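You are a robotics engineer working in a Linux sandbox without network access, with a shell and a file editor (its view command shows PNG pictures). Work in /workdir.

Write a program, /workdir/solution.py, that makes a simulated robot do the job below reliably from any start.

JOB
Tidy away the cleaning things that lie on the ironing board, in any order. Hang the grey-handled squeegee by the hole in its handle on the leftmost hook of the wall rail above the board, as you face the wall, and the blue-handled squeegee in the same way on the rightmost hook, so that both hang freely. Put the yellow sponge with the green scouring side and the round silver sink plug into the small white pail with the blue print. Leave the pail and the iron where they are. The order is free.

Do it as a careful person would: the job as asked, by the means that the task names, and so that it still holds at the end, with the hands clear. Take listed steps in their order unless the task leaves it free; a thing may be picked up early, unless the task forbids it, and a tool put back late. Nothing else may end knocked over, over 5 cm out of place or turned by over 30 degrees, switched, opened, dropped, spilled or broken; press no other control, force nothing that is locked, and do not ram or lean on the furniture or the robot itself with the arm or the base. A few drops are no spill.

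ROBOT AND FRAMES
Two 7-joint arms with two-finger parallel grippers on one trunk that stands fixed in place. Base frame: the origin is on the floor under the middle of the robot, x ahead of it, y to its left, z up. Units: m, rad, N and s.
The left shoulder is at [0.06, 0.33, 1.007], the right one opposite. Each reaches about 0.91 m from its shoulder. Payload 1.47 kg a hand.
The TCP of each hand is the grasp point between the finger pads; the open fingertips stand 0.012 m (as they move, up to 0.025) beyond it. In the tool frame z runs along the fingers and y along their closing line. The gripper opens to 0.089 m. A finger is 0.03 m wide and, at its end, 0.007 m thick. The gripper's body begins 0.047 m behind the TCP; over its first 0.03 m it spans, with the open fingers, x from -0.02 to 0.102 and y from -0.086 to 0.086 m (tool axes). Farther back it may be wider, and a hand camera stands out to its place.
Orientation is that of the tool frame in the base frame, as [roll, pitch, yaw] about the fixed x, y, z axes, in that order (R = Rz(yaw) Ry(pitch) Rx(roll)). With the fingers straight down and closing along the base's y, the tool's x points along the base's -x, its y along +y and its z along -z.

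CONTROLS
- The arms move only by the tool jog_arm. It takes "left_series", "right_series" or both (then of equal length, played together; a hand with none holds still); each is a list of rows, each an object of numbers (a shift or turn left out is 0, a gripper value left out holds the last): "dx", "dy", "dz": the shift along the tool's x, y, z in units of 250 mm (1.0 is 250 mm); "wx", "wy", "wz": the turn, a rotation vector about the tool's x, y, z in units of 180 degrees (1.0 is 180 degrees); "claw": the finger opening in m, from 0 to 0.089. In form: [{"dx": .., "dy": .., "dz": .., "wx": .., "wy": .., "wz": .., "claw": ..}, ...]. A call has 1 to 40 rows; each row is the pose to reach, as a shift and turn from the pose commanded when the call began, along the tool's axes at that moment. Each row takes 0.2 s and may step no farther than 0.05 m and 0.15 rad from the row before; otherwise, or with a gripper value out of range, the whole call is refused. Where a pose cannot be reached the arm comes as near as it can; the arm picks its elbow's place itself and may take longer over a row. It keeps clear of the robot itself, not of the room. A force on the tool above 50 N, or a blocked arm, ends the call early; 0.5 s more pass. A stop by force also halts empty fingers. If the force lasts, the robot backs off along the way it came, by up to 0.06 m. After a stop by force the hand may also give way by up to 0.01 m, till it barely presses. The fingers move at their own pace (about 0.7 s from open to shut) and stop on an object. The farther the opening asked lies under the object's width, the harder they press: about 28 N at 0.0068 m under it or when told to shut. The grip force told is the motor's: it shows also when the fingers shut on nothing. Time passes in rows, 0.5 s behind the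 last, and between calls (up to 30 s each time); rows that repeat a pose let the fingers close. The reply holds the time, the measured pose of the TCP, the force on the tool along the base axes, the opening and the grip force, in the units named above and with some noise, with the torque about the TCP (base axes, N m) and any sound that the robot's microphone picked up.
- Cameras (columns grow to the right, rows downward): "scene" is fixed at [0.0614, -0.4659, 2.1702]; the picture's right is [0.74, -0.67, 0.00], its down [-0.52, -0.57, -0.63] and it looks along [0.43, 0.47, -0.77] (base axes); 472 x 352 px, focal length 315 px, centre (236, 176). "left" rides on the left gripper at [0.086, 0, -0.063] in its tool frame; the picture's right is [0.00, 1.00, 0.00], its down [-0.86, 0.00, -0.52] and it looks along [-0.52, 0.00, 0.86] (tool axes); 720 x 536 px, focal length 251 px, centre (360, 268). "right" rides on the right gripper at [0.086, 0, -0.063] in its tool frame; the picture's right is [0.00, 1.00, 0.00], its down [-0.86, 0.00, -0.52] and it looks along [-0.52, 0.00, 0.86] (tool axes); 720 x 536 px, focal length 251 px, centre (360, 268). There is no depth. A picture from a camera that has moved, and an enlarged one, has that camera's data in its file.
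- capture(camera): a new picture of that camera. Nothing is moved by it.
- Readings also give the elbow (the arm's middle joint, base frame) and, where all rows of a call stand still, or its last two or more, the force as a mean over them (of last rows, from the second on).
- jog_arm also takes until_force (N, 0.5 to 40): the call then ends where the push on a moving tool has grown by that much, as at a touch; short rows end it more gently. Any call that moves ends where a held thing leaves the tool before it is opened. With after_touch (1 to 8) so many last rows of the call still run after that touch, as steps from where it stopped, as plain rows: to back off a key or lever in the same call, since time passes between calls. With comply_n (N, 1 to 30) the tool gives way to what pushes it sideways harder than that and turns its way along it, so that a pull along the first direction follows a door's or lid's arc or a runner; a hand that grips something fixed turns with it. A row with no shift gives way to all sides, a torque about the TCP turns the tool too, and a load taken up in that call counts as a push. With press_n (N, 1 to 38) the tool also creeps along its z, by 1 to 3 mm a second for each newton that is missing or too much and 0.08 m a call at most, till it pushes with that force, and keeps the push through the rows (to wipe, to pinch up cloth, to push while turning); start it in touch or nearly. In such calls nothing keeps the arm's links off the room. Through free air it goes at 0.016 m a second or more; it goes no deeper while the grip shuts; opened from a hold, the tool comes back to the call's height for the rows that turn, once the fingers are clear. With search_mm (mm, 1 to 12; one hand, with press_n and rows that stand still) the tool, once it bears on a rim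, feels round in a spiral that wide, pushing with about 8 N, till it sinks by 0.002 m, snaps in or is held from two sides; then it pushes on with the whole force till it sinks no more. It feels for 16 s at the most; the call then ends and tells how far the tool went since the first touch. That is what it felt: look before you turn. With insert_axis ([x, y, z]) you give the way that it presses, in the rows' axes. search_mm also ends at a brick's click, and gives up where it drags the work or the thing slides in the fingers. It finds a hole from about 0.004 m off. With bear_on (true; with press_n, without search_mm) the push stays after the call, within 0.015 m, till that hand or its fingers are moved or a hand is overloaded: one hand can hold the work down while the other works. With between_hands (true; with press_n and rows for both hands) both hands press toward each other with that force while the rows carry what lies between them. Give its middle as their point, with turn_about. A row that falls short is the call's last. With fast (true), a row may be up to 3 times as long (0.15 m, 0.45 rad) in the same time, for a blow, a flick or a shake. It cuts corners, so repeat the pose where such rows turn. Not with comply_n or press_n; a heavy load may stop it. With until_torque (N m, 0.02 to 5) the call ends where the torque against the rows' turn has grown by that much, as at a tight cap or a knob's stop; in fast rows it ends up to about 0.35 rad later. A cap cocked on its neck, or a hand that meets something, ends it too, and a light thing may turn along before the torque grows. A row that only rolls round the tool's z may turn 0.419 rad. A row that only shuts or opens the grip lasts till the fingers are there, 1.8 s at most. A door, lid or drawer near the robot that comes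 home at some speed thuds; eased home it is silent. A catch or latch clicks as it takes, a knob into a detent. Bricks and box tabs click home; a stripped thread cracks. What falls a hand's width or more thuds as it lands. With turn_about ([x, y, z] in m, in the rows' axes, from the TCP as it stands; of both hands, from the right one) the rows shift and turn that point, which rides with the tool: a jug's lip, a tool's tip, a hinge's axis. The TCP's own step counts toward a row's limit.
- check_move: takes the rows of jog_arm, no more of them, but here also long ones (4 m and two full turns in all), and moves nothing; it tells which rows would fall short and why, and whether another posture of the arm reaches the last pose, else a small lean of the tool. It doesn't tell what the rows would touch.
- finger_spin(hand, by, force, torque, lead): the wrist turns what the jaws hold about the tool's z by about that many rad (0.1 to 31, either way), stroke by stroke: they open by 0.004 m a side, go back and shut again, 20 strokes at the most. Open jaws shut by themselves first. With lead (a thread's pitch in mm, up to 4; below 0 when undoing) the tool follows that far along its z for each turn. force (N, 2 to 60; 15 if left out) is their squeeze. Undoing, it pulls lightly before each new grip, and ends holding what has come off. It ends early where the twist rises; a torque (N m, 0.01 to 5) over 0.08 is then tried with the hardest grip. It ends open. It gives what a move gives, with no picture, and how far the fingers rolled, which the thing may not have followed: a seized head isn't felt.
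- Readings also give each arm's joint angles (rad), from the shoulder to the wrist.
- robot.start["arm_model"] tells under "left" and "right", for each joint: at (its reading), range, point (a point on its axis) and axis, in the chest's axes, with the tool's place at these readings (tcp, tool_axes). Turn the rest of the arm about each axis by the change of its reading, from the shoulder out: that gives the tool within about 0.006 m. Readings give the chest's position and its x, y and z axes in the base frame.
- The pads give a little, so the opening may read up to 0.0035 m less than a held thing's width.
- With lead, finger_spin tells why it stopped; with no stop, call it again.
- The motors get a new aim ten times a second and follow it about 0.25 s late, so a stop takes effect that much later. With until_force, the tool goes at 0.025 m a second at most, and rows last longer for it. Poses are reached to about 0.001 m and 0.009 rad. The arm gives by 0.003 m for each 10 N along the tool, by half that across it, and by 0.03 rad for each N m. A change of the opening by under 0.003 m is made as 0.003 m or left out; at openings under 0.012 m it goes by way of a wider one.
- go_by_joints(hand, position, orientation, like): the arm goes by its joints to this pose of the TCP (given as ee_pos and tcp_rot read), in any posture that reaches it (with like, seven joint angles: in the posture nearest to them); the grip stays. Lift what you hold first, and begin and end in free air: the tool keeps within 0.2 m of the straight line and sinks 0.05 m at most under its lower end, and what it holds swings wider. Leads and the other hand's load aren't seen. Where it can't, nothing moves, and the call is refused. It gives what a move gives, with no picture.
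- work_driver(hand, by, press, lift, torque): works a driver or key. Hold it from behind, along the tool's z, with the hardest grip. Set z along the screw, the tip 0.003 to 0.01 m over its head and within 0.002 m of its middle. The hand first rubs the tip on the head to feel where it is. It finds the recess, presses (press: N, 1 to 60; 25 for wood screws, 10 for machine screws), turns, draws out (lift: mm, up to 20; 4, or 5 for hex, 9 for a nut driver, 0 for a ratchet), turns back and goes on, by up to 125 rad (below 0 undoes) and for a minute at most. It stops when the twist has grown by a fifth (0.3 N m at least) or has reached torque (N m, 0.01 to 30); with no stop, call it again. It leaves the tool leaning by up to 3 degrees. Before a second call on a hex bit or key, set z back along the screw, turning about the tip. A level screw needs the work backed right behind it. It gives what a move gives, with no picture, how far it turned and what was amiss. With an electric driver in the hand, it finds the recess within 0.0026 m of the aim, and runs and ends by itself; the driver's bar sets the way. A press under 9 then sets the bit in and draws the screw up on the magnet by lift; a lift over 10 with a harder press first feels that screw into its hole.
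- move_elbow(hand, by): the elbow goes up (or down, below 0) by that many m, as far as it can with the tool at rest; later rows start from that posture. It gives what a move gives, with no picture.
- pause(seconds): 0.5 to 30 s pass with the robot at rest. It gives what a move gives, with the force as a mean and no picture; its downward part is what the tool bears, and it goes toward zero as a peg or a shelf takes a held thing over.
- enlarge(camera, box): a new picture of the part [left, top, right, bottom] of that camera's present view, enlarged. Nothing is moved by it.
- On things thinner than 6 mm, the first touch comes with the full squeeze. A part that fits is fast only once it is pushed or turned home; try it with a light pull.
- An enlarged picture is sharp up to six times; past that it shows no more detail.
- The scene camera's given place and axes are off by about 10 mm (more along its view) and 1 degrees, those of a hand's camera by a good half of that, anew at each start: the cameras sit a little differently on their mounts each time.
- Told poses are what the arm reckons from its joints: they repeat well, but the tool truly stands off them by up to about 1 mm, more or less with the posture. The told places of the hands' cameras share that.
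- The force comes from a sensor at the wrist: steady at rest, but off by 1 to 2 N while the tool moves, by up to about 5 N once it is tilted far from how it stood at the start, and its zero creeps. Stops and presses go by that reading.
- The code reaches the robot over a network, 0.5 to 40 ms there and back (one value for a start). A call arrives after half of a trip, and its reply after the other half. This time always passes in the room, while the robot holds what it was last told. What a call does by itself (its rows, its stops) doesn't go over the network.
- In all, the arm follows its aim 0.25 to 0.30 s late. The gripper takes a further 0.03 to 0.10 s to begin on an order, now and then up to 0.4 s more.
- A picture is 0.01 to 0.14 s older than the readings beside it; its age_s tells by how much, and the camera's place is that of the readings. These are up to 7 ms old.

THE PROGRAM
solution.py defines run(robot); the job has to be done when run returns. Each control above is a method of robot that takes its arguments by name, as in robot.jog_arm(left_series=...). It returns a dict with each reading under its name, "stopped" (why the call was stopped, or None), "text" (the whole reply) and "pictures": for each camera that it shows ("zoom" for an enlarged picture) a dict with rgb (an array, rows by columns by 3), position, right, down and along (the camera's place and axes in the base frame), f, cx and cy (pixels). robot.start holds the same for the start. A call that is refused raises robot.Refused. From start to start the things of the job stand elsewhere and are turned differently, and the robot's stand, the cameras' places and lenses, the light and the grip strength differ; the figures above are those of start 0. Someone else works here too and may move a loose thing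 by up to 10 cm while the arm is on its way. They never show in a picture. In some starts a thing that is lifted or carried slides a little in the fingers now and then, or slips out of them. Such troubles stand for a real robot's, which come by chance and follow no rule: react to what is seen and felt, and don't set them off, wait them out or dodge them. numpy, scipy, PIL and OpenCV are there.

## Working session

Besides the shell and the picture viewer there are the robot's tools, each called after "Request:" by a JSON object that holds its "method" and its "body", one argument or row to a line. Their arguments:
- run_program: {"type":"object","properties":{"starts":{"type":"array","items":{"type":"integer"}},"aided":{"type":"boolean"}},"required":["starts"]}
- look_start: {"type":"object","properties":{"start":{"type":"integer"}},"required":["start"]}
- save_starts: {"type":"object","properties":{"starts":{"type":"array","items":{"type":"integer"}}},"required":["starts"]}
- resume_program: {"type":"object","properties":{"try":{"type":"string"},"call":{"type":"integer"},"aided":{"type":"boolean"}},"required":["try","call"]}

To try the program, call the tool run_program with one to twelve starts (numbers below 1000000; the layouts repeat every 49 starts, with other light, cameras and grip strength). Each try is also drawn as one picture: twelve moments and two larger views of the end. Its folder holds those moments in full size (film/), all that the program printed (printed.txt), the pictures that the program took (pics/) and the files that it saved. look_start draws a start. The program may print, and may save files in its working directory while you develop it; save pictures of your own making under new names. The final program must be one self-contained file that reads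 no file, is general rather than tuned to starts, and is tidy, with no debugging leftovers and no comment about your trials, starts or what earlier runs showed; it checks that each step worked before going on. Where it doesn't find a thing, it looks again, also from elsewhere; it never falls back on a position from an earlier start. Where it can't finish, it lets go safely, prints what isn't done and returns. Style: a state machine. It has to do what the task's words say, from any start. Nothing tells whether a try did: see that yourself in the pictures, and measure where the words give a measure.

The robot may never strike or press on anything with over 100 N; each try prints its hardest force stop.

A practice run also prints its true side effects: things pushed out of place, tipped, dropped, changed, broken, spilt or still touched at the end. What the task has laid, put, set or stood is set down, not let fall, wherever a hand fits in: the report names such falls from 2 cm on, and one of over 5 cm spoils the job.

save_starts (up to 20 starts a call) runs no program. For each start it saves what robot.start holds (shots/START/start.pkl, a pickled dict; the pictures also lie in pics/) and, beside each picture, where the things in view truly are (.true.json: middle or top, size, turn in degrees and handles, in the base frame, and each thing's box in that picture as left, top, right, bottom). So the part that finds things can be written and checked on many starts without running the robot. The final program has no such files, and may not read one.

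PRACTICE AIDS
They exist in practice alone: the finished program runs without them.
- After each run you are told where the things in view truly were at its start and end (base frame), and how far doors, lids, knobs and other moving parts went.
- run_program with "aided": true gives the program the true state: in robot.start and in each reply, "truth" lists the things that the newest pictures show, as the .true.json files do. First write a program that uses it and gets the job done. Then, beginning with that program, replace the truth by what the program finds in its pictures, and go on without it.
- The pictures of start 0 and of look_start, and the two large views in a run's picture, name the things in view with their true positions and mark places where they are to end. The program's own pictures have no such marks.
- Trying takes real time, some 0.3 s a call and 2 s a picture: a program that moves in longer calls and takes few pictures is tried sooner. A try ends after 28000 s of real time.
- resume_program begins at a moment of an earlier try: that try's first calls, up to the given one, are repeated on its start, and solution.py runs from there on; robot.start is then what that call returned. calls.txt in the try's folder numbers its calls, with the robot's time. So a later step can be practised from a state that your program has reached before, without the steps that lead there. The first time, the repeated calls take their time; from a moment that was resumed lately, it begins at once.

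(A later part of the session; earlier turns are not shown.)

```bash
cd /workdir && cat parts/p7*.py parts/p8*.py
```

```text
# ---------------------------------------------------------------- the room and the things in it

BOARD_AREA = [-0.22, -1.12], [0.22, 0.02]
FACING_WALL = pose(axes=np.c_[Z, Y, -X])
MOUNT_SPREAD = np.array([0.01, 0.01, 0.01, 0.02, 0.02, 0.02, 0.03])
SURE, LIKELY = 1.0, 0.55
BLUE_TINT, NO_TINT, SPONGE_TINT = (-9, -0.2), (-0.2, 0.13), (0.13, 9)

Sighting = collections.namedtuple("Sighting", "quality shape frame")


def inside_board(points):
    """How far these points of the board's frame are from its edge; below zero beside the board."""
    along = -points[..., 1]
    return np.minimum(np.interp(along, BOARD_ALONG, BOARD_HALF_WIDTH) - np.abs(points[..., 0]), along)


def room_round(balls, obstacles):
    return min(((obstacle.distance(balls[:, :3]) - balls[:, 3]).min() for obstacle in obstacles), default=1.0)


def locate_board(views):
    angles = np.radians(np.arange(-70, 71, 2))
    (score, frame), = BOARD.seek(views, pose(BOARD_HEIGHT_GUESS * Z), [0, -0.4], [1.1, 0.9], 0.012, angles, 1)
    return BOARD.fit(views, frame, [0.015, 0.015, 0.01, 0, 0, 0.02], 0.004) if score > 0.25 else None


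def locate_rail(views, board):
    """Tries upright planes behind the board, one after the other."""
    lay = inverse(FACING_WALL) @ pose(RAIL_LENGTH / 2 * Y)
    found = [RAIL.seek(views, board @ pose(away * X) @ FACING_WALL, [0.35, -1.0], [1.0, -0.2], 0.004, [0], 1, lay)[0]
             for away in np.arange(0.1, 0.52, 0.012)]
    frames = [RAIL.fit(views, frame, [0.006, 0.004, 0.003, 0, 0, 0.012], 0.0015)
              for _, frame in sorted(found, key=lambda one: -one[0])[:6]]
    frames += [frame @ pose(side * HOOK_SPACING * Y) for frame in frames for side in (1, -1)]
    qualities = [RAIL.quality(views, frame, 0.0015) for frame in frames]
    note("rail", np.round(qualities, 2))
    return frames[np.argmax(qualities)] if max(qualities) > 0.13 else None


def calibrate(views, patch):
    """The camera's true mount and the board's true height: with them all views agree on the cover's specks."""
    def misses(guess):
        for view in views:
            view.remount(guess[:6])
        apart = [views[a].on_plane(here, guess[6]) - views[b].on_plane(there, guess[6]) for a, b, here, there in matches]
        return np.r_[np.vstack(apart)[:, :2].ravel() / 0.001, (guess - first) / MOUNT_SPREAD]

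    first = guess = np.r_[np.zeros(6), patch[2, 3]]
    for search in (25, 5):
        patch = pose((guess[6] - patch[2, 3]) * Z) @ patch
        matches = fabric_matches([view.remount(guess[:6]) for view in views], patch, search)
        if sum(len(here) for _, _, here, _ in matches) < 40:
            return None
        guess = least_squares(misses, guess, loss="cauchy", f_scale=0.5, x_scale=0.01).x
    note("calibration", sum(len(m[2]) for m in matches), len(matches), np.round(guess * 1000, 1), np.median(np.abs(misses(guess))).round(2))
    return guess if np.median(np.abs(misses(guess))) < 1 else None


class Thing:
    """A loose thing: the shapes that it may lie in, the range of its tint, and the hook that it belongs on, if any.

    Its `sureness` is the quality with which the last look showed it, in units of its least quality.
    """

    def __init__(self, name, shapes, tints, least_quality, hook=None):
        self.name, self.shapes, self.tints, self.least_quality, self.hook = name, shapes, tints, least_quality, hook
        self.shape, self.frame = shapes[0], None
        self.lying, self.hung, self.done = True, False, False
        self.sureness = self.tries = self.threadings = 0

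    def balls(self):
        return moved_balls(self.frame, self.shape.balls)

    def moved_from(self, frame):
        return np.linalg.norm(self.balls() - moved_balls(frame, self.shape.balls), axis=1).max()

    def coloured(self, views, points):
        """The share of these points that have the thing's tint."""
        tints = np.array([view.tint(points) for view in views])
        return ((tints > self.tints[0]) & (tints < self.tints[1])).sum() / max((~np.isnan(tints)).sum(), 3)

    @staticmethod
    def rate(views, shape, frame):
        frame = shape.outline.fit(views, frame, [0.004, 0.004, 0, 0, 0, 0.04 * (len(shape.angles) > 1)], 0.0012, 9)
        return Sighting(shape.outline.quality(views, frame, 0.0012), shape, frame)

    def search(self, views, plane, area):
        """What has the thing's outline and colour in this part of the plane, the best first."""
        sightings = [self.rate(views, shape, frame) for shape in self.shapes
                     for _, frame in shape.outline.seek(views, plane, *area, 0.004, shape.angles, 8, shape.lay)]
        return sorted((one for one in sightings if self.coloured(views, apply(one.frame, one.shape.marks)) > 0.7),
                      key=lambda one: -one.quality)

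    def find(self, views, board, area, others, sureness):
        """Takes the best sighting that is this sure, lies on the board and is not in one of the other things."""
        for quality, shape, frame in self.search(views, board, area):
            balls = moved_balls(frame, shape.balls)
            if inside_board(apply(inverse(board), balls[:, :3].mean(0))) > 0.015 and room_round(balls, others) > -0.018:
                TR.found(self, quality, frame, 2)
                if quality > sureness * self.least_quality:
                    self.shape, self.frame, self.sureness, self.hung = shape, frame, quality / self.least_quality, False
                return

    def follow(self, view, board, others):
        """Looks where the thing was and, if that place is in view and seems empty, round about it.

        A view that misses or only grazes the place tells nothing: the thing is then likely to be there still.
        """
        top = apply(self.frame, self.shape.outline.points).mean(0)
        share = self.shape.outline.share_seen([view], self.frame)
        if share < 0.3 or unit(view.eye - top)[2] < 0.35:
            self.sureness = LIKELY
            return
        quality, _, frame = self.rate([view], self.shape, self.frame)
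        self.sureness = quality / max(share, 0.45) / self.least_quality
        TR.found(self, self.sureness * self.least_quality, frame, 1)
        if self.sureness > SURE:
            self.frame = frame
        if self.sureness < 1.3 * SURE:
            spot = apply(inverse(board), self.frame[:3, 3])[:2]
            self.find([view], board, (spot - 0.14, spot + 0.14), others, 1.2 * max(self.sureness, SURE))


class World:
    """What is known of the room. `stand` holds the balls of the robot as it stood at first: that space is free."""

    def __init__(self, board, stand):
        self.board, self.stand = board, stand
        self.rail, self.measured_hooks = None, {}
        self.pail = Thing("pail", [PAIL_SHAPE], (-9, 9), 0.18)
        self.plug = Thing("sink plug", [PLUG_SHAPE], NO_TINT, 0.135)
        self.sponge = Thing("sponge", SPONGE_SHAPES, SPONGE_TINT, 0.24)
        self.things = [self.plug, self.sponge, Thing("grey squeegee", [SQUEEGEE_SHAPE], NO_TINT, 0.17, hook=0),
                       Thing("blue squeegee", [SQUEEGEE_SHAPE], BLUE_TINT, 0.17, hook=HOOK_COUNT - 1)]

    def in_turn(self, views):
        """The things on the board, the large ones first, each with the others as obstacles; the pail hides the rest."""
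        things = [thing for thing in [self.pail] + self.things[::-1] if thing.lying]
        for thing in things:
            yield thing, [Balls(other.balls()) for other in things if other is not thing and other.frame is not None]
            if thing is self.pail and thing.frame is not None:
                hull = apply(thing.frame, np.vstack([PAIL.points, PAIL_SHAPE.marks * [1, 1, 0]]))
                for view in views:
                    if view.depth(hull).min() > 0:
                        view.hide_hull(hull)

    def find_all(self, views):
        """Seeks everything afresh; the more often a thing was tried, the fainter a sighting will do."""
        for thing in [self.pail] + self.things:
            thing.frame = None
        for thing, others in self.in_turn(views):
            thing.find(views, self.board, BOARD_AREA, others, SURE - 0.02 * thing.tries)

    def follow_all(self, view):
        for thing, others in self.in_turn([view]):
            if thing.frame is not None:
                thing.follow(view, self.board, others)

    def in_pail(self, thing, view):
        """Whether a picture from above the pail shows this thing in it."""
        if thing is self.sponge:
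            share = thing.coloured([view], plane_grid(self.pail.frame @ pose(0.04 * Z), [-0.05] * 2, [0.05] * 2, 0.005))
            note("sponge share", share)
            return share > 0.2
        height = PAIL_FLOOR + self.sponge.done * SPONGE_SIZE[2]
        sightings = thing.search([view], self.pail.frame @ pose(height * Z), ([-0.042] * 2, [0.042] * 2))
        note("plug in pail", np.round([r[0] for r in sightings], 2))
        return any(one.quality > thing.least_quality for one in sightings)

    def hook(self, thing):
        return self.measured_hooks.get(thing.hook, self.rail @ pose(-thing.hook * HOOK_SPACING * Y))

    def goal(self, thing):
        """The frame of the pail or hook where this thing belongs; None while that is unknown."""
        if thing.hook is None:
            return self.pail.frame
        return None if self.rail is None else self.hook(thing)

    def side_wall(self, frame, y):
        """All to the right of this y, where a wall may be, but for the robot's own place."""
        stand = moved_balls(inverse(frame), self.stand)
        return Box(frame, [-3, -3, -2], [3, min(y, (stand[:, 1] - stand[:, 3]).min() - 0.03), 2])

    def room(self):
        """What stands fast or hangs. The arms also keep out of the space beyond the rail's ends, for shelves and walls."""
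        iron = Box(self.board, [-0.16, -0.01, -1], [0.18, 0.2, 0.15])
        behind = Box(np.eye(4), [-2, -2, 0], [-0.35, 2, 3])
        if self.rail is None:
            return [iron, behind, self.side_wall(self.board, -BOARD_ALONG[-1])] + [Box(self.board, low, high) for low, high in (
                ([0.2, -3, -1], [2, 3, 2]), ([0.11, -3, 0.62], [2, 3, 2]), ([-0.12, -0.18, 0.3], [2, 3, 2]))]
        hanging = [Box(self.hook(thing), [-0.035 if thing.done else -0.18, -0.135, -0.18], [1, 0.135, 0])
                   for thing in self.things if thing.hung]
        return [iron, behind, self.side_wall(self.rail, -RAIL_LENGTH - 0.42)] + hanging + [Box(self.rail, low, high) for low, high in (
            ([WALL_BEHIND_HOOK, -3, -2], [2, 3, 2]), ([-0.018, -RAIL_LENGTH - 0.06, -0.005], [1, 0.06, 0.08]),
            ([-0.25, 0.33, -0.24], [2, 3, 2]), ([-0.12, 0.36, -0.38], [2, 3, 2]))]

    def top(self):
        return Box(self.board, [-3, -3, -1], [3, 3, 0])

    def aloft(self):
        """The obstacles for moves that stay above everything on the board, wherever that may lie."""
        return self.room() + [self.top(), Box(self.board, [-0.19, -0.92, -1], [0.19, 0, PAIL_HEIGHT + 0.005])]

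    def loose(self, but):
        """The things on the board as obstacles; the pail's handle stands out from it."""
        return [Column(thing.frame[:3, 3], PAIL_RADIUS + 0.01, thing.frame[2, 3] + PAIL_HEIGHT) if thing is self.pail
                else Balls(thing.balls())
                for thing in [self.pail] + self.things if thing.lying and thing.frame is not None and thing is not but]

    def down_to(self, thing):
        """The obstacles for a move down to this thing."""
        return self.room() + [Touchable(self.top())] + self.loose(thing)

    def is_free(self, place, thing):
        return room_round(moved_balls(place, thing.shape.balls), self.room() + self.loose(thing)) > -0.005

    def free_places(self, thing):
        """Poses in which the thing lies wholly on the board and well clear of the others."""
        spots = itertools.product(np.arange(-0.16, 0.17, 0.04), np.arange(-0.95, 0, 0.05), np.radians(np.arange(0, 360, 15)))
        places = np.array([level([x, y, 0], angle) for x, y, angle in spots]) @ thing.shape.lay
        points = thing.shape.balls[:, :3] @ places[:, :3, :3].transpose(0, 2, 1) + places[:, None, :3, 3]
        room = np.min([other.distance(apply(self.board, points)) - thing.shape.balls[:, 3]
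                       for other in self.room() + self.loose(thing)], 0)
        return self.board @ places[(inside_board(points).min(1) > 0.015) & (room.min(1) > 0.02)]


# ---------------------------------------------------------------- planning

Plan = collections.namedtuple("Plan", "cost thing arm grip options place")
HOVER = 0.15
RELEASE = 0.009

# The way of a hole on to its hook, in the hook's frame (mm and degrees). Over the tip the hole is nearly upright:
# the wire's x, how far under the hole's middle its axis crosses the wire, its height, and what is added to the entry tilt.
ENTRY_ROWS = [(-45, 9, 38, 4), (-18.2, 9, 38, 4), (-18.2, 9, 33.5, 4), (-18.2, 7.5, 25, 3), (-18.2, 5.3, 21.5, 2),
              (-18.2, 2.7, 18, 1), (-18.1, 0, 14.5, 0), (-17.2, 0, 11.8, 0)]
# Then the squeegee swings down: the hole's x and z, and the tilt. Too much tilt for the depth would wedge it.
SWING_ROWS = [(-16.3, 9.5, 20), (-15.1, 7.2, 26), (-14.3, 5.9, 32), (-13.4, 4.9, 38), (-12.4, 4, 44), (-11.4, 2.8, 50),
              (-10, 1.6, 58), (-8.2, 0.6, 66), (-6.2, -0.3, 74), (-4, -0.8, 82)]
SIGHT_SIDES = (0.07, 0, -0.07)
DROOPS = (0.17, 0.07, 0.02)
BACK_OFF = 0.08

# A style of hanging: the entry tilt, the spin about the hole that eases the reach, and the tilt when letting go.
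Style = collections.namedtuple("Style", "entry spin last cost")
STYLES = [Style(entry, spin, last, (entry - 8) / 25 + abs(spin) / 70 + (82 - last) / 40)
          for entry in (8, 14, 20) for spin in (0, 18, -18, 36, -36) for last in (82, 66)]


def at_hook(hook, place, tilt, spin):
    fade = np.clip((65 - tilt) / 40, 0, 1)
    return hook @ pose(place) @ turn(-np.radians(tilt) * Y) @ turn(np.radians(spin * fade) * Z)


def sighting_poses(hook, style):
    """Poses of the squeegee from which the hand's camera sees the hook."""
    return [at_hook(hook, [-0.065, side, -0.02], 30, style.spin) for side in SIGHT_SIDES]


def entry_poses(hook, style):
    return [at_hook(hook, [(x - under * np.sin(np.radians(style.entry + tilt))) / 1000, 0, z / 1000], style.entry + tilt, style.spin)
            for x, under, z, tilt in ENTRY_ROWS]


def swing_poses(hook, style):
    return [at_hook(hook, [x / 1000, 0, z / 1000], tilt, style.spin) for x, z, tilt in SWING_ROWS if tilt <= style.last]


def hanging_path(hook, style, grip_pose):
    """The tool's path at the hook: sighting, threading, swinging and backing off."""
    swing = swing_poses(hook, style)
    swing += swing[-1:] * (len(SWING_ROWS) - len(swing))
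    return np.array(sighting_poses(hook, style) + entry_poses(hook, style) + swing
                    + [pose(-BACK_OFF * hook[:3, 0]) @ swing[-1]]) @ grip_pose


def descent(target):
    return [pose(height * Z) @ target for height in np.linspace(HOVER, 0, 5)]


def pail_poses(world, thing, grip):
    """Tool poses that bring the thing deep into the pail with the hand clear of its wall, and their costs."""
    load = moved_balls(inverse(grip.pose), thing.shape.balls)
    balls = np.vstack([load, hand_balls(grip.width + RELEASE)])
    support = PAIL_FLOOR + world.plug.done * PLUG_HEIGHT / 2 + world.sponge.done * SPONGE_SIZE[2]
    falls, shifts = np.arange(0.036, -0.001, -0.002), np.arange(-0.03, 0.031, 0.003)
    found = []
    for lean in range(-12, 43, 6):
        x, y, z, radius = moved_balls(leaning(lean), balls).T
        lowest = support - (z - radius)[:len(load)].min()
        below_rim = PAIL_HEIGHT - (z + lowest + np.r_[np.arange(0.12, 0.036, -0.008), falls][:, None, None])
        wall = PAIL_RADIUS - 0.002 - PAIL_TAPER * np.maximum(below_rim, 0)
        room = (np.hypot(np.maximum(wall - np.hypot(x + shifts[:, None], y), 0), np.minimum(below_rim, 0)) - radius).min(-1)
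        room = np.minimum.accumulate(room)[-len(falls):]
        tilt = np.arccos(np.clip((leaning(lean) @ inverse(grip.pose))[2, 2], -1, 1))
        cost = np.where(room > 0.003, 50 * falls[:, None] + 80 * np.maximum(0.01 - room, 0) + tilt, np.inf)
        i, j = np.unravel_index(cost.argmin(), cost.shape)
        found.append((cost[i, j], pose([shifts[j], 0, lowest + falls[i]]) @ leaning(lean)))
    found = [one for one in sorted(found, key=lambda one: one[0])[:3] if np.isfinite(one[0])]
    return [(cost, world.pail.frame @ turn(angle * Z) @ tool)
            for cost, tool in found for angle in np.radians(np.arange(0, 360, 30))]


def drooped(grip, droop):
    """The tool's pose on a squeegee whose blade has sunk by this angle between the pads."""
    pads = apply(grip.pose, PADS_ON_HANDLE)
    return pose(pads) @ turn(droop * Y) @ pose(-pads) @ grip.pose


def goal_ways(world, thing, grip, droop):
    """Paths on which a hand with this grip brings the thing where it belongs, and their costs."""
    if thing.hook is None:
        return [(cost, descent(tool)) for cost, tool in pail_poses(world, thing, grip)]
    return [(style.cost + cost, hanging_path(world.hook(thing), style, drooped(grip, droop + reserve)))
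            for style in STYLES for reserve, cost in ((0.1, 0), (0, 1))]


def goal_obstacles(world, thing):
    return world.down_to(world.pail) if thing.hook is None else world.aloft()


def best_of_each(options, keys):
    """The least cost for each key that has an option."""
    return {keys[option.index]: option.cost for option in options[::-1]}


def useful_grips(world, arm, thing, droop):
    """The grips with which this arm gets the thing to its goal; their costs include that way's."""
    grips = thing.shape.grips if thing.hook is None else HANGING_GRIPS
    ways = [(k, cost, path) for k, grip in enumerate(grips) for cost, path in goal_ways(world, thing, grip, droop)]
    if not ways:
        return []
    keys, costs, paths = zip(*ways)
    options = arm.options(paths, goal_obstacles(world, thing), hand_balls(grips[0].width), costs, 2600)
    return [grips[k]._replace(cost=grips[k].cost + cost) for k, cost in best_of_each(options, keys).items()]


def pick_options(world, arm, thing, frames, grips):
    """Options to go down to the thing in one of these poses; an option's index counts the grips within the poses."""
    if not len(frames) or not grips:
        return []
    paths = [descent(frame @ grip.pose) for frame in frames for grip in grips]
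    costs = [grip.cost for _ in frames for grip in grips]
    return arm.options(paths, world.down_to(thing), hand_balls(grips[0].opening), costs, 1500)


def plan_direct(world, thing, useful):
    """A plan to take the thing from where it lies to its goal, or None."""
    plans = []
    for arm, grips in useful.items():
        options = pick_options(world, arm, thing, [thing.frame], grips)
        if options:
            best = options[0]
            plans.append(Plan(best.cost, thing, arm, grips[best.index], [o for o in options if o.index == best.index], None))
    return min(plans, key=lambda plan: plan.cost, default=None)


def plan_shift(world, thing, useful, random):
    """A plan to lay the thing elsewhere on the board, so that it can be taken to its goal from there, or None."""
    places = world.free_places(thing)
    places = places[random.permutation(len(places))[:400]]
    worth = np.full(len(places), np.inf)
    for arm, grips in useful.items():
        for option in pick_options(world, arm, thing, places, grips):
            worth[option.index // len(grips)] = min(worth[option.index // len(grips)], option.cost)
    order = [k for k in np.argsort(worth)[:40] if np.isfinite(worth[k])]
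    plans = []
    for arm in useful:
        options = pick_options(world, arm, thing, [thing.frame], thing.shape.grips)
        picks = best_of_each(options, range(len(thing.shape.grips)))
        keys = list(picks)
        grips = [thing.shape.grips[k]._replace(cost=picks[k]) for k in keys]
        for put in pick_options(world, arm, thing, places[order], grips):
            place, k = order[put.index // len(keys)], keys[put.index % len(keys)]
            plans.append(Plan(put.cost + 2 * worth[place], thing, arm, thing.shape.grips[k],
                              [o for o in options if o.index == k], places[place]))
    return min(plans, key=lambda plan: plan.cost, default=None)
```

```bash
cd /workdir && sed -n 1,290p parts/p9*.py
```

```text
# ---------------------------------------------------------------- the state machine

MOST_TRIES, MOST_RETRIES, MOST_TROUBLES = 12, 3, 70
TOUCH = 6.0

# Views for calibrating a camera: its side, and how far its eye is along and over the board and its aim along it.
CALIBRATION_VIEWS = [(1, 0.25, 0.215, 0.07), (1, -0.09, 0.25, -0.07), (-1, -0.07, 0.26, -0.07), (-1, -0.11, 0.215, 0.07)]
SURVEY_SPOTS = {"left": (-0.18, -0.4), "right": (-0.74, -0.52)}


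class Job:
    """Each state is a method that returns the next state. A state that raises Trouble leads to `recover`."""

    def __init__(self, robot):
        self.rig = Rig(robot)
        self.arm = self.rig.arms["right"]
        self.parked = {self.arm.other}
        self.calibrated = set()
        self.world = self.plan = None
        self.entered = collections.Counter()
        self.troubles = self.retries = 0
        self.way_back = []
        self.held = self.first_gap = self.goal = None
        self.hook = self.style = self.unloaded = self.aside = None

    def run(self):
        state = self.find_board
        while state is not None:
            self.entered[state] += 1
            TR.state(self, state)
            try:
                state = state()
            except Trouble as trouble:
                print(f"{state.__name__}: {trouble}")
                self.troubles += 1
                ending = {self.give_up: self.clear_away, self.clear_away: self.report}
                hopeless = self.troubles >= MOST_TROUBLES if self.held is None else self.retries > 3 * MOST_RETRIES
                state = ending.get(state, self.give_up if hopeless else self.recover)

    # getting to know the room

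    def find_board(self):
        if self.entered[self.find_board] == 1:
            views = [arm.first_view for arm in self.rig.arms.values()]
        else:
            for arm in self.rig.arms.values():
                arm.move(arm.aim @ turn(0.4 * (-1) ** self.entered[self.find_board] * Z) @ pose(-0.02 * Z))
            views = [arm.look() for arm in self.rig.arms.values()]
        board = locate_board(views)
        if board is None:
            raise Trouble("the ironing board is not seen")
        self.world = World(board, np.vstack([arm.body() for arm in self.rig.arms.values()]))
        return self.set_up

    def set_up(self):
        """Goes on with what is still unknown; the left arm stays still till the wall is known."""
        left, right = (self.rig.arms[hand] for hand in HANDS)
        if self.world is None:
            return self.find_board if self.entered[self.find_board] < 4 else self.report
        if right not in self.calibrated:
            self.use(right)
            return self.calibrate
        if self.world.rail is None and self.entered[self.find_rail] < 4:
            return self.find_rail
        if left not in self.calibrated:
            self.use(left)
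            return self.calibrate
        return self.survey

    def calibrate(self):
        arm, world = self.arm, self.world
        arm.calibrations += 1
        if arm.calibrations == 3:
            self.calibrated.add(arm)
        along = apply(inverse(world.board), arm.kin.shoulder)[1]
        along += np.sign(-0.5 - along) * 0.1 * arm.calibrations
        patch = world.board @ pose(np.clip(along, -0.72, -0.22) * Y)
        views = [self.look_from(apply(patch, [0, eye, up]), apply(patch, aim * Y), side * patch[:3, 1] + 1.5 * Z, 50)
                 for side, eye, up, aim in CALIBRATION_VIEWS]
        arm.cast += np.nanmedian([view.tint(plane_grid(patch, [-0.15, -0.2], [0.15, 0.2], 0.01)) for view in views])
        found = calibrate(views, patch)
        if found is None:
            raise Trouble(f"the {arm.hand} camera's views do not agree")
        arm.mount, world.board[2, 3] = found[:6], found[6]
        self.calibrated.add(arm)
        return self.set_up

    def find_rail(self):
        board, again = self.world.board, self.entered[self.find_rail] - 1
        x, y, _ = apply(inverse(board), self.arm.kin.shoulder)
        eyes = [[min(x + 0.25, -0.17), y + side + 0.04 * again, 0.56 + 0.05 * again * (-1) ** again] for side in (0.08, 0.35)]
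        views = [self.look_from(apply(board, eye), apply(board, [0.3, -0.58, 0.62]), Z) for eye in eyes]
        self.world.rail = locate_rail(views, board)
        if self.world.rail is None:
            raise Trouble("the hook rail is not seen")
        return self.set_up

    def survey(self):
        """Looks over the whole board, each time from slightly other places."""
        views = []
        aside = 0.05 * np.sin(2.4 * (self.entered[self.survey] - 1))
        for arm in (self.arm, self.arm.other):
            self.use(arm)
            views += [self.look_down(along + aside) for along in SURVEY_SPOTS[arm.hand]]
        self.world.find_all(views)
        return self.check_goals

    def check_goals(self):
        """Looks whether the things that do not lie on the board are where they belong."""
        world = self.world
        for thing in world.things:
            goal = world.goal(thing)
            if thing.frame is None and not thing.done and goal is not None:
                if self.plan is None:
                    self.use(min(self.rig.arms.values(), key=lambda arm: np.linalg.norm(goal[:3, 3] - arm.kin.shoulder)))
                thing.done = self.seen_in_pail(thing) if thing.hook is None else self.seen_on_hook(thing)
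                thing.lying = not thing.done
        if self.plan and not self.plan.thing.done:
            raise Trouble(f"the {self.plan.thing.name} is not seen where it belongs")
        return self.choose

    # choosing and taking a thing

    def choose(self):
        world = self.world
        ready = [thing for thing in self.left_to_do() if thing.frame is not None and world.goal(thing) is not None]
        waiting = [world.sponge] if world.plug in ready and world.sponge in ready else []
        for things, droop in itertools.product(([thing for thing in ready if thing not in waiting], waiting), DROOPS):
            useful = {}
            for thing in things:
                useful[thing] = {arm: useful_grips(world, arm, thing, droop) for arm in self.rig.arms.values()}
                self.plan = plan_direct(world, thing, useful[thing])
                if self.plan:
                    return self.approach
            for thing in things:
                self.plan = plan_shift(world, thing, useful[thing], self.rig.random)
                if self.plan:
                    return self.approach
        if not self.left_to_do():
            return self.clear_away
        for thing in self.left_to_do():
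            thing.tries += 3
        raise Trouble("not seen or out of reach: " + ", ".join(thing.name for thing in self.world.things if not thing.done))

    def approach(self):
        plan = self.plan
        plan.thing.tries += 1
        self.retries = 0
        self.use(plan.arm)
        self.arm.claw(plan.grip.opening)
        self.arm.go(plan.options, self.world.aloft())
        return self.align

    def align(self):
        """Goes down in two stages, and looks before each one whether the things still lie where they did."""
        arm, world, thing = self.arm, self.world, self.plan.thing
        for height in (0.06, 0):
            before = thing.frame
            self.look_at_thing()
            target = thing.frame @ self.plan.grip.pose
            above = pose((arm.aim[2, 3] - target[2, 3]) * Z) @ target
            if thing.moved_from(before) > 0.02:
                return self.withdraw
            if not arm.can_follow([above, target], world.down_to(thing)):
                arm.shun()
                return self.withdraw
            arm.move(above)
            self.way_back.append(above)
            if arm.lower(pose(height * Z) @ target, TOUCH) > 0.004:
                raise Trouble(f"the hand met something over the {thing.name}")
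        before = thing.frame
        self.look_at_thing()
        return self.withdraw if thing.moved_from(before) > 0.012 else self.grasp

    def withdraw(self):
        print(f"the way to the {self.plan.thing.name} is planned anew")
        self.go_back()
        return self.choose

    def grasp(self):
        arm, thing, grip = self.arm, self.plan.thing, self.plan.grip
        arm.claw(grip.squeeze)
        note("gap", arm.gap, arm.reading("finger_force"))
        if not self.grip_is_right():
            raise Trouble(f"the fingers did not close on the {thing.name}")
        self.take_load(inverse(arm.pose) @ thing.frame)
        thing.lying = False
        arm.move(pose(0.02 * Z) @ arm.aim, step=0.007)
        arm.move(pose((HOVER - 0.02) * Z) @ arm.aim)
        self.way_back = []
        self.check_hold()
        self.first_gap = arm.gap
        return self.carry

    def carry(self):
        losing_hold = self.arm.gap < self.first_gap - 0.0015
        if self.plan.place is not None or self.retries > MOST_RETRIES or losing_hold:
            return self.go_to_place
        return self.go_to_pail if self.plan.thing.hook is None else self.sight_hook

    def go_to_place(self):
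        """Brings the thing over a free place on the board, the planned one if it can be had."""
        arm, world, thing = self.arm, self.world, self.plan.thing
        planned = thing.frame if self.plan.place is None else self.plan.place
        free = world.free_places(thing)
        places = [planned, *free[self.rig.random.permutation(len(free))[:200]]]
        usable = [place for place in places if world.is_free(place, thing)]
        ways = [(5 * (place is not planned or self.retries % 2), descent(place @ inverse(self.held))) for place in usable]
        self.goal = usable[arm.go_along(ways, world.down_to(thing), world.aloft(), 3000)]
        world.follow_all(arm.look())
        if not world.is_free(self.goal, thing):
            raise Trouble(f"the place for the {thing.name} is no longer free")
        return self.set_down

    def set_down(self):
        arm, thing = self.arm, self.plan.thing
        self.check_hold()
        self.way_back = [arm.aim]
        target = self.goal @ inverse(self.held)
        arm.move(pose((arm.aim[2, 3] - target[2, 3]) * Z) @ target)
        if arm.lower(target, 4.0) > 0.012:
            raise Trouble(f"the {thing.name} met something over the board")
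        self.release(self.plan.grip.opening)
        thing.frame = self.goal
        self.go_back()
        self.look_at_thing()
        return self.choose

    # the pail

    def go_to_pail(self):
        arm, world = self.arm, self.world
        poses = pail_poses(world, self.plan.thing, self.plan.grip)
        ways = [(cost, descent(tool)) for cost, tool in poses]
        target = poses[arm.go_along(ways, world.down_to(world.pail), world.aloft(), 1000)][1]
        self.goal = inverse(world.pail.frame) @ target
        return self.put_in_pail

    def put_in_pail(self):
        arm, world, pail = self.arm, self.world, self.world.pail
        before = pail.frame
        pail.follow(arm.look(), world.board, [])
        if pail.sureness < SURE:
            along = apply(inverse(world.board), before[:3, 3])[1]
            pail.find([self.look_down(along + side) for side in (0.18, -0.18)], world.board, BOARD_AREA, [], SURE)
            raise Trouble("the pail is not seen under the hand")
        if np.linalg.norm(pail.frame[:3, 3] - before[:3, 3]) > 0.015:
            print("the pail has moved")
            return self.go_to_pail
        self.check_hold()
        target = pose(pail.frame[:3, 3] - before[:3, 3]) @ before @ self.goal
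        arm.move(pose(HOVER * Z) @ target)
        self.way_back = [arm.aim]
        left = arm.lower(target, 3.5)
        note("left", left, arm.reading("ft_force"))
        if left > 0.02:
            raise Trouble(f"the {self.plan.thing.name} met something on its way into the pail")
        self.release(self.plan.grip.width + RELEASE)
        self.plan.thing.frame = None
        self.go_back()
        return self.check_goals

    # the hooks

    def sight_hook(self):
        """Measures the hook with the same camera that sees the hole, from three sides."""
        arm, world = self.arm, self.world
        self.measure_hole()
        hook, grip_pose = world.hook(self.plan.thing), inverse(self.held)
        ways = [(style.cost, hanging_path(hook, style, grip_pose)) for style in STYLES]
        self.style = STYLES[arm.go_along(ways, world.aloft(), world.aloft(), 2500)]
        note(self.style, arm.q)
        views = []
        for squeegee in sighting_poses(hook, self.style):
            arm.move(squeegee @ grip_pose)
            arm.wait(0.7)
            views.append(arm.look_closely(apply(hook, HOOK_SURROUNDINGS)))
        hook = locate_hook(views, hook)
        if hook is None:
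            raise Trouble("the hook is not seen clearly")
        world.measured_hooks[self.plan.thing.hook] = hook
        return self.thread

    def thread(self):
        """Brings the hole down over the hook's tip. A handle that comes down on the tip instead turns in the fingers."""
        arm, thing = self.arm, self.plan.thing
        self.hook = self.world.hook(thing) @ pose(THREADING_SEARCH[thing.threadings % len(THREADING_SEARCH)])
        thing.threadings += 1
```

```bash
cd /workdir && sed -n 291,540p parts/p9*.py
```

```text
        before, high, above, *inward = entry_poses(self.hook, self.style)
        self.way_back = []
        for squeegee in (before, high, above):
            self.measure_hole()
            self.way_back.append(arm.aim)
            arm.move(squeegee @ inverse(self.held), step=0.012)
        arm.settle(arm.aim, self.held[:3, 3])
        self.unloaded, self.aside = arm.force(), np.zeros(3)
        for squeegee in inward:
            self.guide(squeegee, LIGHT_PUSH)
            if self.measure_hole() > 0.003:
                raise Trouble("the hole has missed the hook")
        return self.swing

    def swing(self):
        """Swings the threaded squeegee down. The farther the tool tilts, the less exact is the force reading."""
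        for k, squeegee in enumerate(swing_poses(self.hook, self.style)):
            slack = LIGHT_PUSH + 0.4 * k
            self.guide(squeegee, slack)
            if self.measure_hole() > 0.0012 and k < 4:
                self.guide(squeegee, slack)
        return self.test_hook

    def test_hook(self):
        """A light pull down the handle: the hook has to hold against it."""
        arm = self.arm
        if not arm.feel(-(arm.pose @ self.held)[:3, 0], 0.008, 2.5):
            self.way_back = [pose(-BACK_OFF * self.hook[:3, 0]) @ arm.aim]
            raise Trouble("the hook does not hold the squeegee")
        return self.let_go

    def let_go(self):
        thing = self.plan.thing
        self.release(self.plan.grip.opening)
        self.way_back, thing.frame, thing.hung = [], None, True
        self.arm.move(pose(-BACK_OFF * self.hook[:3, 0]) @ self.arm.aim, step=0.012)
        self.arm.wait(2)
        return self.check_goals

    # trouble and the end

    def recover(self):
        """Backs out of the step; goes on with a thing that is still held, else starts afresh from looking."""
        arm = self.arm
        if self.held is not None:
            self.retries += 1
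            on_hook = self.hook is not None and np.linalg.norm((inverse(self.hook) @ arm.pose @ self.held)[:3, 3]) < 0.027
            slipped = not self.still_held()
            if on_hook and (slipped or not self.way_back):
                return self.let_go
            if slipped:
                print(f"the {self.plan.thing.name} has slipped from the hand")
                self.release(self.plan.grip.opening)
        elif self.way_back:
            arm.claw(self.plan.grip.opening)
        self.go_back()
        if self.held is not None:
            return self.carry
        self.plan = None
        return self.set_up

    def give_up(self):
        """Sets what is still held down on the middle line of the board, or on whatever lies there."""
        arm = self.arm
        self.go_back()
        if self.held is not None:
            board = self.world.board
            x, y, height = apply(inverse(board) @ arm.pose, arm.load[:, :3].mean(0))
            arm.move(pose(board[:3, :2] @ [-x, np.clip(y, -0.7, -0.4) - y]) @ arm.aim)
            self.way_back = [arm.aim]
            arm.lower(pose(-height * Z) @ arm.aim, 4.0)
            self.release(self.plan.grip.opening)
            self.go_back()
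        return self.report if self.world is None else self.clear_away

    def clear_away(self):
        for arm in (self.arm, self.arm.other):
            self.park(arm)
        return self.report

    def report(self):
        undone = ["everything"] if self.world is None else [thing.name for thing in self.world.things if not thing.done]
        print("not done: " + ", ".join(undone) if undone else "all is tidied away")

    # what the states share

    def left_to_do(self):
        return [thing for thing in self.world.things if not thing.done and thing.tries < MOST_TRIES]

    def use(self, arm):
        self.park(arm.other)
        self.parked.discard(arm)
        self.arm = arm

    def park(self, arm):
        """Takes the hand out to its own side, fingers down."""
        if arm not in self.parked:
            out = np.sign(arm.kin.shoulder[1])
            ways = [(abs(angle - 70) / 60, [level(arm.kin.shoulder + 0.25 * heading(out * np.radians(angle)) + 0.24 * Z,
                                                  out * np.radians(angle) + np.pi) @ DOWN]) for angle in range(10, 111, 20)]
            arm.go_along(ways, self.world.aloft(), self.world.aloft(), 150)
            self.parked.add(arm)

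    def look_from(self, eye, target, camera_side, most_roll=180):
        """A picture of the target from as near to the eye as the arm can get."""
        arm = self.arm
        inward = unit(arm.kin.shoulder + 0.25 * Z - eye)
        ways = []
        for pull, roll in itertools.product(np.arange(0, 0.3, 0.04), (0, 25, -25, 50, -50, 90, -90, 180)):
            if abs(roll) <= most_roll:
                there = eye + pull * inward
                side = apply(turn(np.radians(roll) * unit(target - there)), camera_side)
                ways.append((10 * pull + min(abs(roll), 60) / 90, [arm.viewpoint(there, target, side)]))
        arm.go_along(ways, self.world.aloft(), self.world.aloft(), 600)
        return arm.look()

    def look_down(self, along):
        board = self.world.board
        return self.look_from(apply(board, [-0.03, along, 0.34]), apply(board, [-0.05, along, 0]), -board[:3, 0])

    def look_at_thing(self):
        self.world.follow_all(self.arm.look())
        if self.plan.thing.sureness < LIKELY:
            raise Trouble(f"the {self.plan.thing.name} is not where it was")

    def seen_in_pail(self, thing):
        world = self.world
        self.arm.claw(OPEN)
        view = self.look_from(apply(world.pail.frame, 0.28 * Z), world.pail.frame[:3, 3], -world.board[:3, 0])
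        world.pail.follow(view, world.board, [])
        return world.in_pail(thing, view)

    def seen_on_hook(self, thing):
        hook = self.world.hook(thing)
        hanging = at_hook(hook, [-0.003, 0, -0.003], 89, 0)
        seen = (thing.hung and self.plan is not None and hangs(self.arm.look(), hanging)) or any(
            hangs(self.look_from(apply(hook, [-0.28, side, -0.1]), apply(hook, -0.08 * Z), Z), hanging) for side in (0.08, -0.08))
        thing.hung |= seen
        return seen

    def go_back(self):
        """Retraces the way that the hand came in on."""
        way, self.way_back = self.way_back[::-1], []
        for target in way:
            if self.arm.slide(target, step=0.015, until_force=20) or self.arm.miss(target) > 0.01:
                raise Trouble(f"the {self.arm.hand} hand is held on its way back")

    def take_load(self, held):
        self.held = held
        self.arm.load = moved_balls(held, self.plan.thing.shape.balls)

    def release(self, opening):
        self.arm.claw(opening)
        self.held, self.arm.load = None, NO_LOAD
        self.plan.thing.lying = True

    def grip_is_right(self):
        grip = self.plan.grip
        return max(grip.squeeze - 0.003, 0.45 * grip.width) < self.arm.gap < grip.width + 0.007

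    def still_held(self):
        """The fingers stay apart when they lose the soft sponge, so it is felt by their force or seen between them."""
        arm, thing = self.arm, self.plan.thing
        arm.wait(1)
        if thing is not self.world.sponge:
            return self.grip_is_right()
        note("held", arm.gap, arm.reading("finger_force"))
        pads = apply(arm.pose, BETWEEN_THE_PADS)
        return arm.reading("finger_force") > 0.9 or thing.coloured([arm.look_closely(pads)], pads) > 0.5

    def check_hold(self):
        if not self.still_held():
            raise Trouble(f"the {self.plan.thing.name} is not in the hand")

    def measure_hole(self):
        """Finds anew where the squeegee's hole is in the hand and tells how far it has moved."""
        arm = self.arm
        self.check_hold()
        before = arm.pose @ self.held
        pads = apply(inverse(self.held), PADS_ON_HANDLE)
        now = locate_handle(arm.look_closely(apply(before, HANDLE_SURROUNDINGS)), before, pads)
        if now is None:
            raise Trouble(f"the hole of the {self.plan.thing.name} is not seen")
        self.take_load(inverse(arm.pose) @ now)
        return np.linalg.norm(now[:3, 3] - before[:3, 3])

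    def guide(self, squeegee, slack):
        """Brings the squeegee to this pose on the hook, giving way where the wire pushes on the hole's side."""
        arm = self.arm
        self.way_back.append(arm.aim)
        for _ in range(4):
            arm.move(pose(self.aside) @ squeegee @ inverse(self.held), step=0.006)
            push = (arm.force() - self.unloaded) @ squeegee[:3, :3]
            note("guide", push.round(1), (self.aside @ self.hook[:3, :3] * 1000).round(1), ((inverse(self.hook) @ arm.pose @ self.held)[:3, 3] * 1e3).round(1), ((inverse(self.hook) @ squeegee)[:3, 3] * 1e3).round(1))
            wedged = abs(push[2]) > slack + 2
            if wedged or np.linalg.norm(push[:2]) < slack:
                break
            self.aside += GIVE * squeegee[:3, :2] @ push[:2]
        if wedged or np.linalg.norm(push) > slack + 6:
            raise Trouble("the hole binds on the hook")


HOOK_SURROUNDINGS = np.array([[-0.025, 0.02, -0.015], [-0.025, -0.02, -0.015], [0.015, 0.02, 0.055], [0.015, -0.02, 0.055]])
HANDLE_SURROUNDINGS = np.array([[0.03, 0.03, 0.015], [0.03, -0.03, 0.015], [-0.06, 0.03, 0], [-0.06, -0.03, 0]])
BETWEEN_THE_PADS = plane_grid(pose(0.012 * Z), [-0.01, -0.012], [0.011, 0.013], 0.004).reshape(-1, 3)
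THREADING_SEARCH = 0.0012 * np.array([0 * X, 0 * X, -Z, -X, 0 * X, Y, -Y, X])
LIGHT_PUSH = 2.5
GIVE = 0.00015
HANDLE_PLAY = np.array([0.003, 0.001, 0.0015, 0.012, 0.06, 0.012])


def locate_hook(views, guess):
    shifts = np.array(list(itertools.product(np.arange(-0.012, 0.0121, 0.002), repeat=3)))
    frames = guess @ twist(np.c_[shifts, 0 * shifts])
    frame = HOOK.fit(views, frames[HOOK.score(views, frames, 0.001).argmax()], [0.0012, 0.001, 0.0015, 0, 0, 0], 0.0004)
    quality = min(HOOK.quality([view], frame, 0.0004) for view in views)
    note("hook", frame[:3, 3].round(4), (untwist(inverse(guess) @ frame)[:3] * 1000).round(1), round(quality, 2))
    return frame if quality > 0.1 else None


def locate_handle(view, guess, pads):
    """The squeegee may have slid in the fingers, and turned between their pads."""
    def fitted(frame):
        for freedom in (1, 0.4):
            frame = HANDLE.fit([view], frame, freedom * HANDLE_PLAY, 0.0002, pivot=pads)
        return HANDLE.quality([view], frame, 0.0003), frame

    slides = [[x, 0, 0, 0, angle, 0] for x in np.arange(-0.024, 0.025, 0.0015) for angle in np.arange(-0.4, 0.41, 0.02)]
    frames = guess @ pose(pads) @ twist(slides) @ pose(-pads)
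    quality, frame = max(map(fitted, (guess, frames[HANDLE.score([view], frames, 0.001).argmax()])), key=lambda one: one[0])
    note("handle", (untwist(inverse(guess) @ frame) * 1000).round(1), round(quality, 2))
    if np.linalg.norm(np.cross(frame[:3, 3] - guess[:3, 3], unit(guess[:3, 3] - view.eye))) < 0.0006:
        frame = guess @ twist(0.4 * untwist(inverse(guess) @ frame))  # It has not moved: average its uncertain distance.
    return frame if quality > 0.15 else None


def hangs(view, hanging):
    frame = SQUEEGEE.fit([view], hanging, [0.002, 0.002, 0.002, 0.1, 0.05, 0.04], 0.001)
    quality = SQUEEGEE.quality([view], frame, 0.001)
    note("hangs", (untwist(inverse(hanging) @ frame) * 1000).round(1), round(quality, 2))
    return quality > 0.12


def run(robot):
    Job(robot).run()
```

```bash
cd /workdir && grep -h -i "slipped" runs/03[1-7]*/printed.txt | sort | uniq -c; ls runs/037_start213 | head -20 | tr '\n' ' '; echo; cat runs/037_start213/printed.txt; cat runs/037_start206/printed.txt; cat parts/p[1-9]*.py | grep -v "^\s*note(\|^\s*TR\." | awk 'length>120{print NR": "length}' | wc -l; python -c "import black" ; python -c "import pycodestyle"; python --version
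```

```text
      7 the blue squeegee has slipped from the hand
      6 the grey squeegee has slipped from the hand
      4 the sink plug has slipped from the hand
     67 the sponge has slipped from the hand
calls.txt film film.png joints.pkl log.txt pics printed.txt solution.py v001_start_left.pkl v002_start_right.pkl v003_calibrate_right.pkl v004_calibrate_right.pkl v005_calibrate_right.pkl v006_calibrate_right.pkl v007_find_rail_right.pkl v008_find_rail_right.pkl v009_calibrate_left.pkl v010_calibrate_left.pkl v011_calibrate_left.pkl v012_calibrate_left.pkl 
the way to the sink plug is planned anew
grasp: the right hand did not get there: stopped in row 5 (right hand): the held thing left the tool; the commanded pose is now the measured one
the sink plug has slipped from the hand
all is tidied away
grasp: the left hand did not get there: stopped in row 5 (left hand): the held thing left the tool; the commanded pose is now the measured one
the grey squeegee has slipped from the hand
grasp: the right hand did not get there: stopped in row 5 (right hand): the held thing left the tool; the commanded pose is now the measured one
the blue squeegee has slipped from the hand
grasp: the left hand did not get there: stopped in row 3 (left hand): the held thing left the tool; the commanded pose is now the measured one
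the grey squeegee has slipped from the hand
thread: the hole has missed the hook
all is tidied away
32
Python 3.13.15Traceback (most recent call last):
  File "<string>", line 1, in <module>
    import black
ModuleNotFoundError: No module named 'black'
Traceback (most recent call last):
  File "<string>", line 1, in <module>
    import pycodestyle
ModuleNotFoundError: No module named 'pycodestyle'
```

```bash
cd /workdir && cat dev/ed.py; for f in parts/p[1-9]*.py; do grep -v "^\s*note(\|^\s*TR\." $f | awk -v f=$(basename $f) 'length>120{print substr(f,1,2)": "$0}'; done
```

```text
class Ed:
    def __init__(s,name):
        import glob; s.p=glob.glob(f'/workdir/parts/{name}*')[0] if not name.startswith('/') else name; s.s=open(s.p).read()
    def rep(s,a,b):
        assert s.s.count(a)==1,(s.s.count(a),a); s.s=s.s.replace(a,b); open(s.p,'w').write(s.s); return s
    def cut(s,a,b,new):
        assert s.s.count(a)==1,(s.s.count(a),a); i=s.s.index(a); j=len(s.s) if b is None else s.s.index(b,i+1); s.s=s.s[:i]+new+s.s[j:]; open(s.p,'w').write(s.s); return s
p2:     finger = [(half - 0.0005, tip + 0.001), (half + 0.009, tip + 0.001), (half + 0.016, tip - 0.04), (half - 0.0005, tip - 0.045)]
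p2:     lever = [(half + 0.005, tip - 0.04), (half + 0.018, tip - 0.035), (half + 0.035, -0.07), (0.008 + 0.3 * half, -0.07)]
p2:     return [np.array([[x, side * y, z] for x in (-0.016, 0.016) for y, z in part]) for part in (finger, lever) for side in (1, -1)]
p5:                         [-0.02, 0.0062, 0], [0.0, 0.0054, 0], [0.003, 0.0049, 0], [0.0053, 0.0034, 0], [0.0066, 0.0012, 0]])
p5:     ([[-0.1305, 0.03, -0.01], [-0.1305, 0.123, -0.01]], 0.4), ([[-0.166, 0.123, -0.007], [-0.136, 0.123, -0.005]], 0.7))]
p5:     SQUEEGEE, pose(SQUEEGEE_HEIGHT * Z), np.radians(np.arange(0, 360, 4)), np.linspace([-0.02, 0, 0.009], [-0.1, 0, 0.007], 9),
p5:     np.vstack([chain([0, 0, 0], [-0.12, 0, -0.002], 0.015, 8), chain([-0.149, -0.11, -0.006], [-0.149, 0.11, -0.006], 0.02, 10)]),
p5:              for lean, back in ((0, 0), (12, 0), (-12, 0), (25, 0), (25, 0.25), (40, 0.25), (55, 0.25)) for spin in (0, 180)]
p6:         """Ways to follow one of these pose paths (of equal length), the best first; effort counts the postures tried."""
p6:                                 orientation=Rotation.from_matrix(target[:3, :3]).as_euler("xyz").tolist(), like=q.tolist())
p6:         return self.go(self.options(paths, obstacles + self.other.obstacle(), hand_balls(self.gap), costs, effort), on_the_way)
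p7:         apart = [views[a].on_plane(here, guess[6]) - views[b].on_plane(there, guess[6]) for a, b, here, there in matches]
p7:         """What stands fast or hangs. The arms also keep out of the space beyond the rail's ends, for shelves and walls."""
p7:             return [iron, behind, self.side_wall(self.board, -BOARD_ALONG[-1])] + [Box(self.board, low, high) for low, high in (
p7:         return [iron, behind, self.side_wall(self.rail, -RAIL_LENGTH - 0.42)] + hanging + [Box(self.rail, low, high) for low, high in (
p7:         spots = itertools.product(np.arange(-0.16, 0.17, 0.04), np.arange(-0.95, 0, 0.05), np.radians(np.arange(0, 360, 15)))
p8: # the wire's x, how far under the hole's middle its axis crosses the wire, its height, and what is added to the entry tilt.
p8:     return [at_hook(hook, [(x - under * np.sin(np.radians(style.entry + tilt))) / 1000, 0, z / 1000], style.entry + tilt, style.spin)
p8:         room = (np.hypot(np.maximum(wall - np.hypot(x + shifts[:, None], y), 0), np.minimum(below_rim, 0)) - radius).min(-1)
p8:             plans.append(Plan(best.cost, thing, arm, grips[best.index], [o for o in options if o.index == best.index], None))
p9: CALIBRATION_VIEWS = [(1, 0.25, 0.215, 0.07), (1, -0.09, 0.25, -0.07), (-1, -0.07, 0.26, -0.07), (-1, -0.11, 0.215, 0.07)]
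p9:         eyes = [[min(x + 0.25, -0.17), y + side + 0.04 * again, 0.56 + 0.05 * again * (-1) ** again] for side in (0.08, 0.35)]
p9:                     self.use(min(self.rig.arms.values(), key=lambda arm: np.linalg.norm(goal[:3, 3] - arm.kin.shoulder)))
p9:         raise Trouble("not seen or out of reach: " + ", ".join(thing.name for thing in self.world.things if not thing.done))
p9:         ways = [(5 * (place is not planned or self.retries % 2), descent(place @ inverse(self.held))) for place in usable]
p9:         """Brings the hole down over the hook's tip. A handle that comes down on the tip instead turns in the fingers."""
p9:             on_hook = self.hook is not None and np.linalg.norm((inverse(self.hook) @ arm.pose @ self.held)[:3, 3]) < 0.027
p9:                                                   out * np.radians(angle) + np.pi) @ DOWN]) for angle in range(10, 111, 20)]
p9:             hangs(self.look_from(apply(hook, [-0.28, side, -0.1]), apply(hook, -0.08 * Z), Z), hanging) for side in (0.08, -0.08))
p9: HOOK_SURROUNDINGS = np.array([[-0.025, 0.02, -0.015], [-0.025, -0.02, -0.015], [0.015, 0.02, 0.055], [0.015, -0.02, 0.055]])
p9:     quality, frame = max(map(fitted, (guess, frames[HANDLE.score([view], frames, 0.001).argmax()])), key=lambda one: one[0])
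p9:         frame = guess @ twist(0.4 * untwist(inverse(guess) @ frame))  # It has not moved: average its uncertain distance.
```

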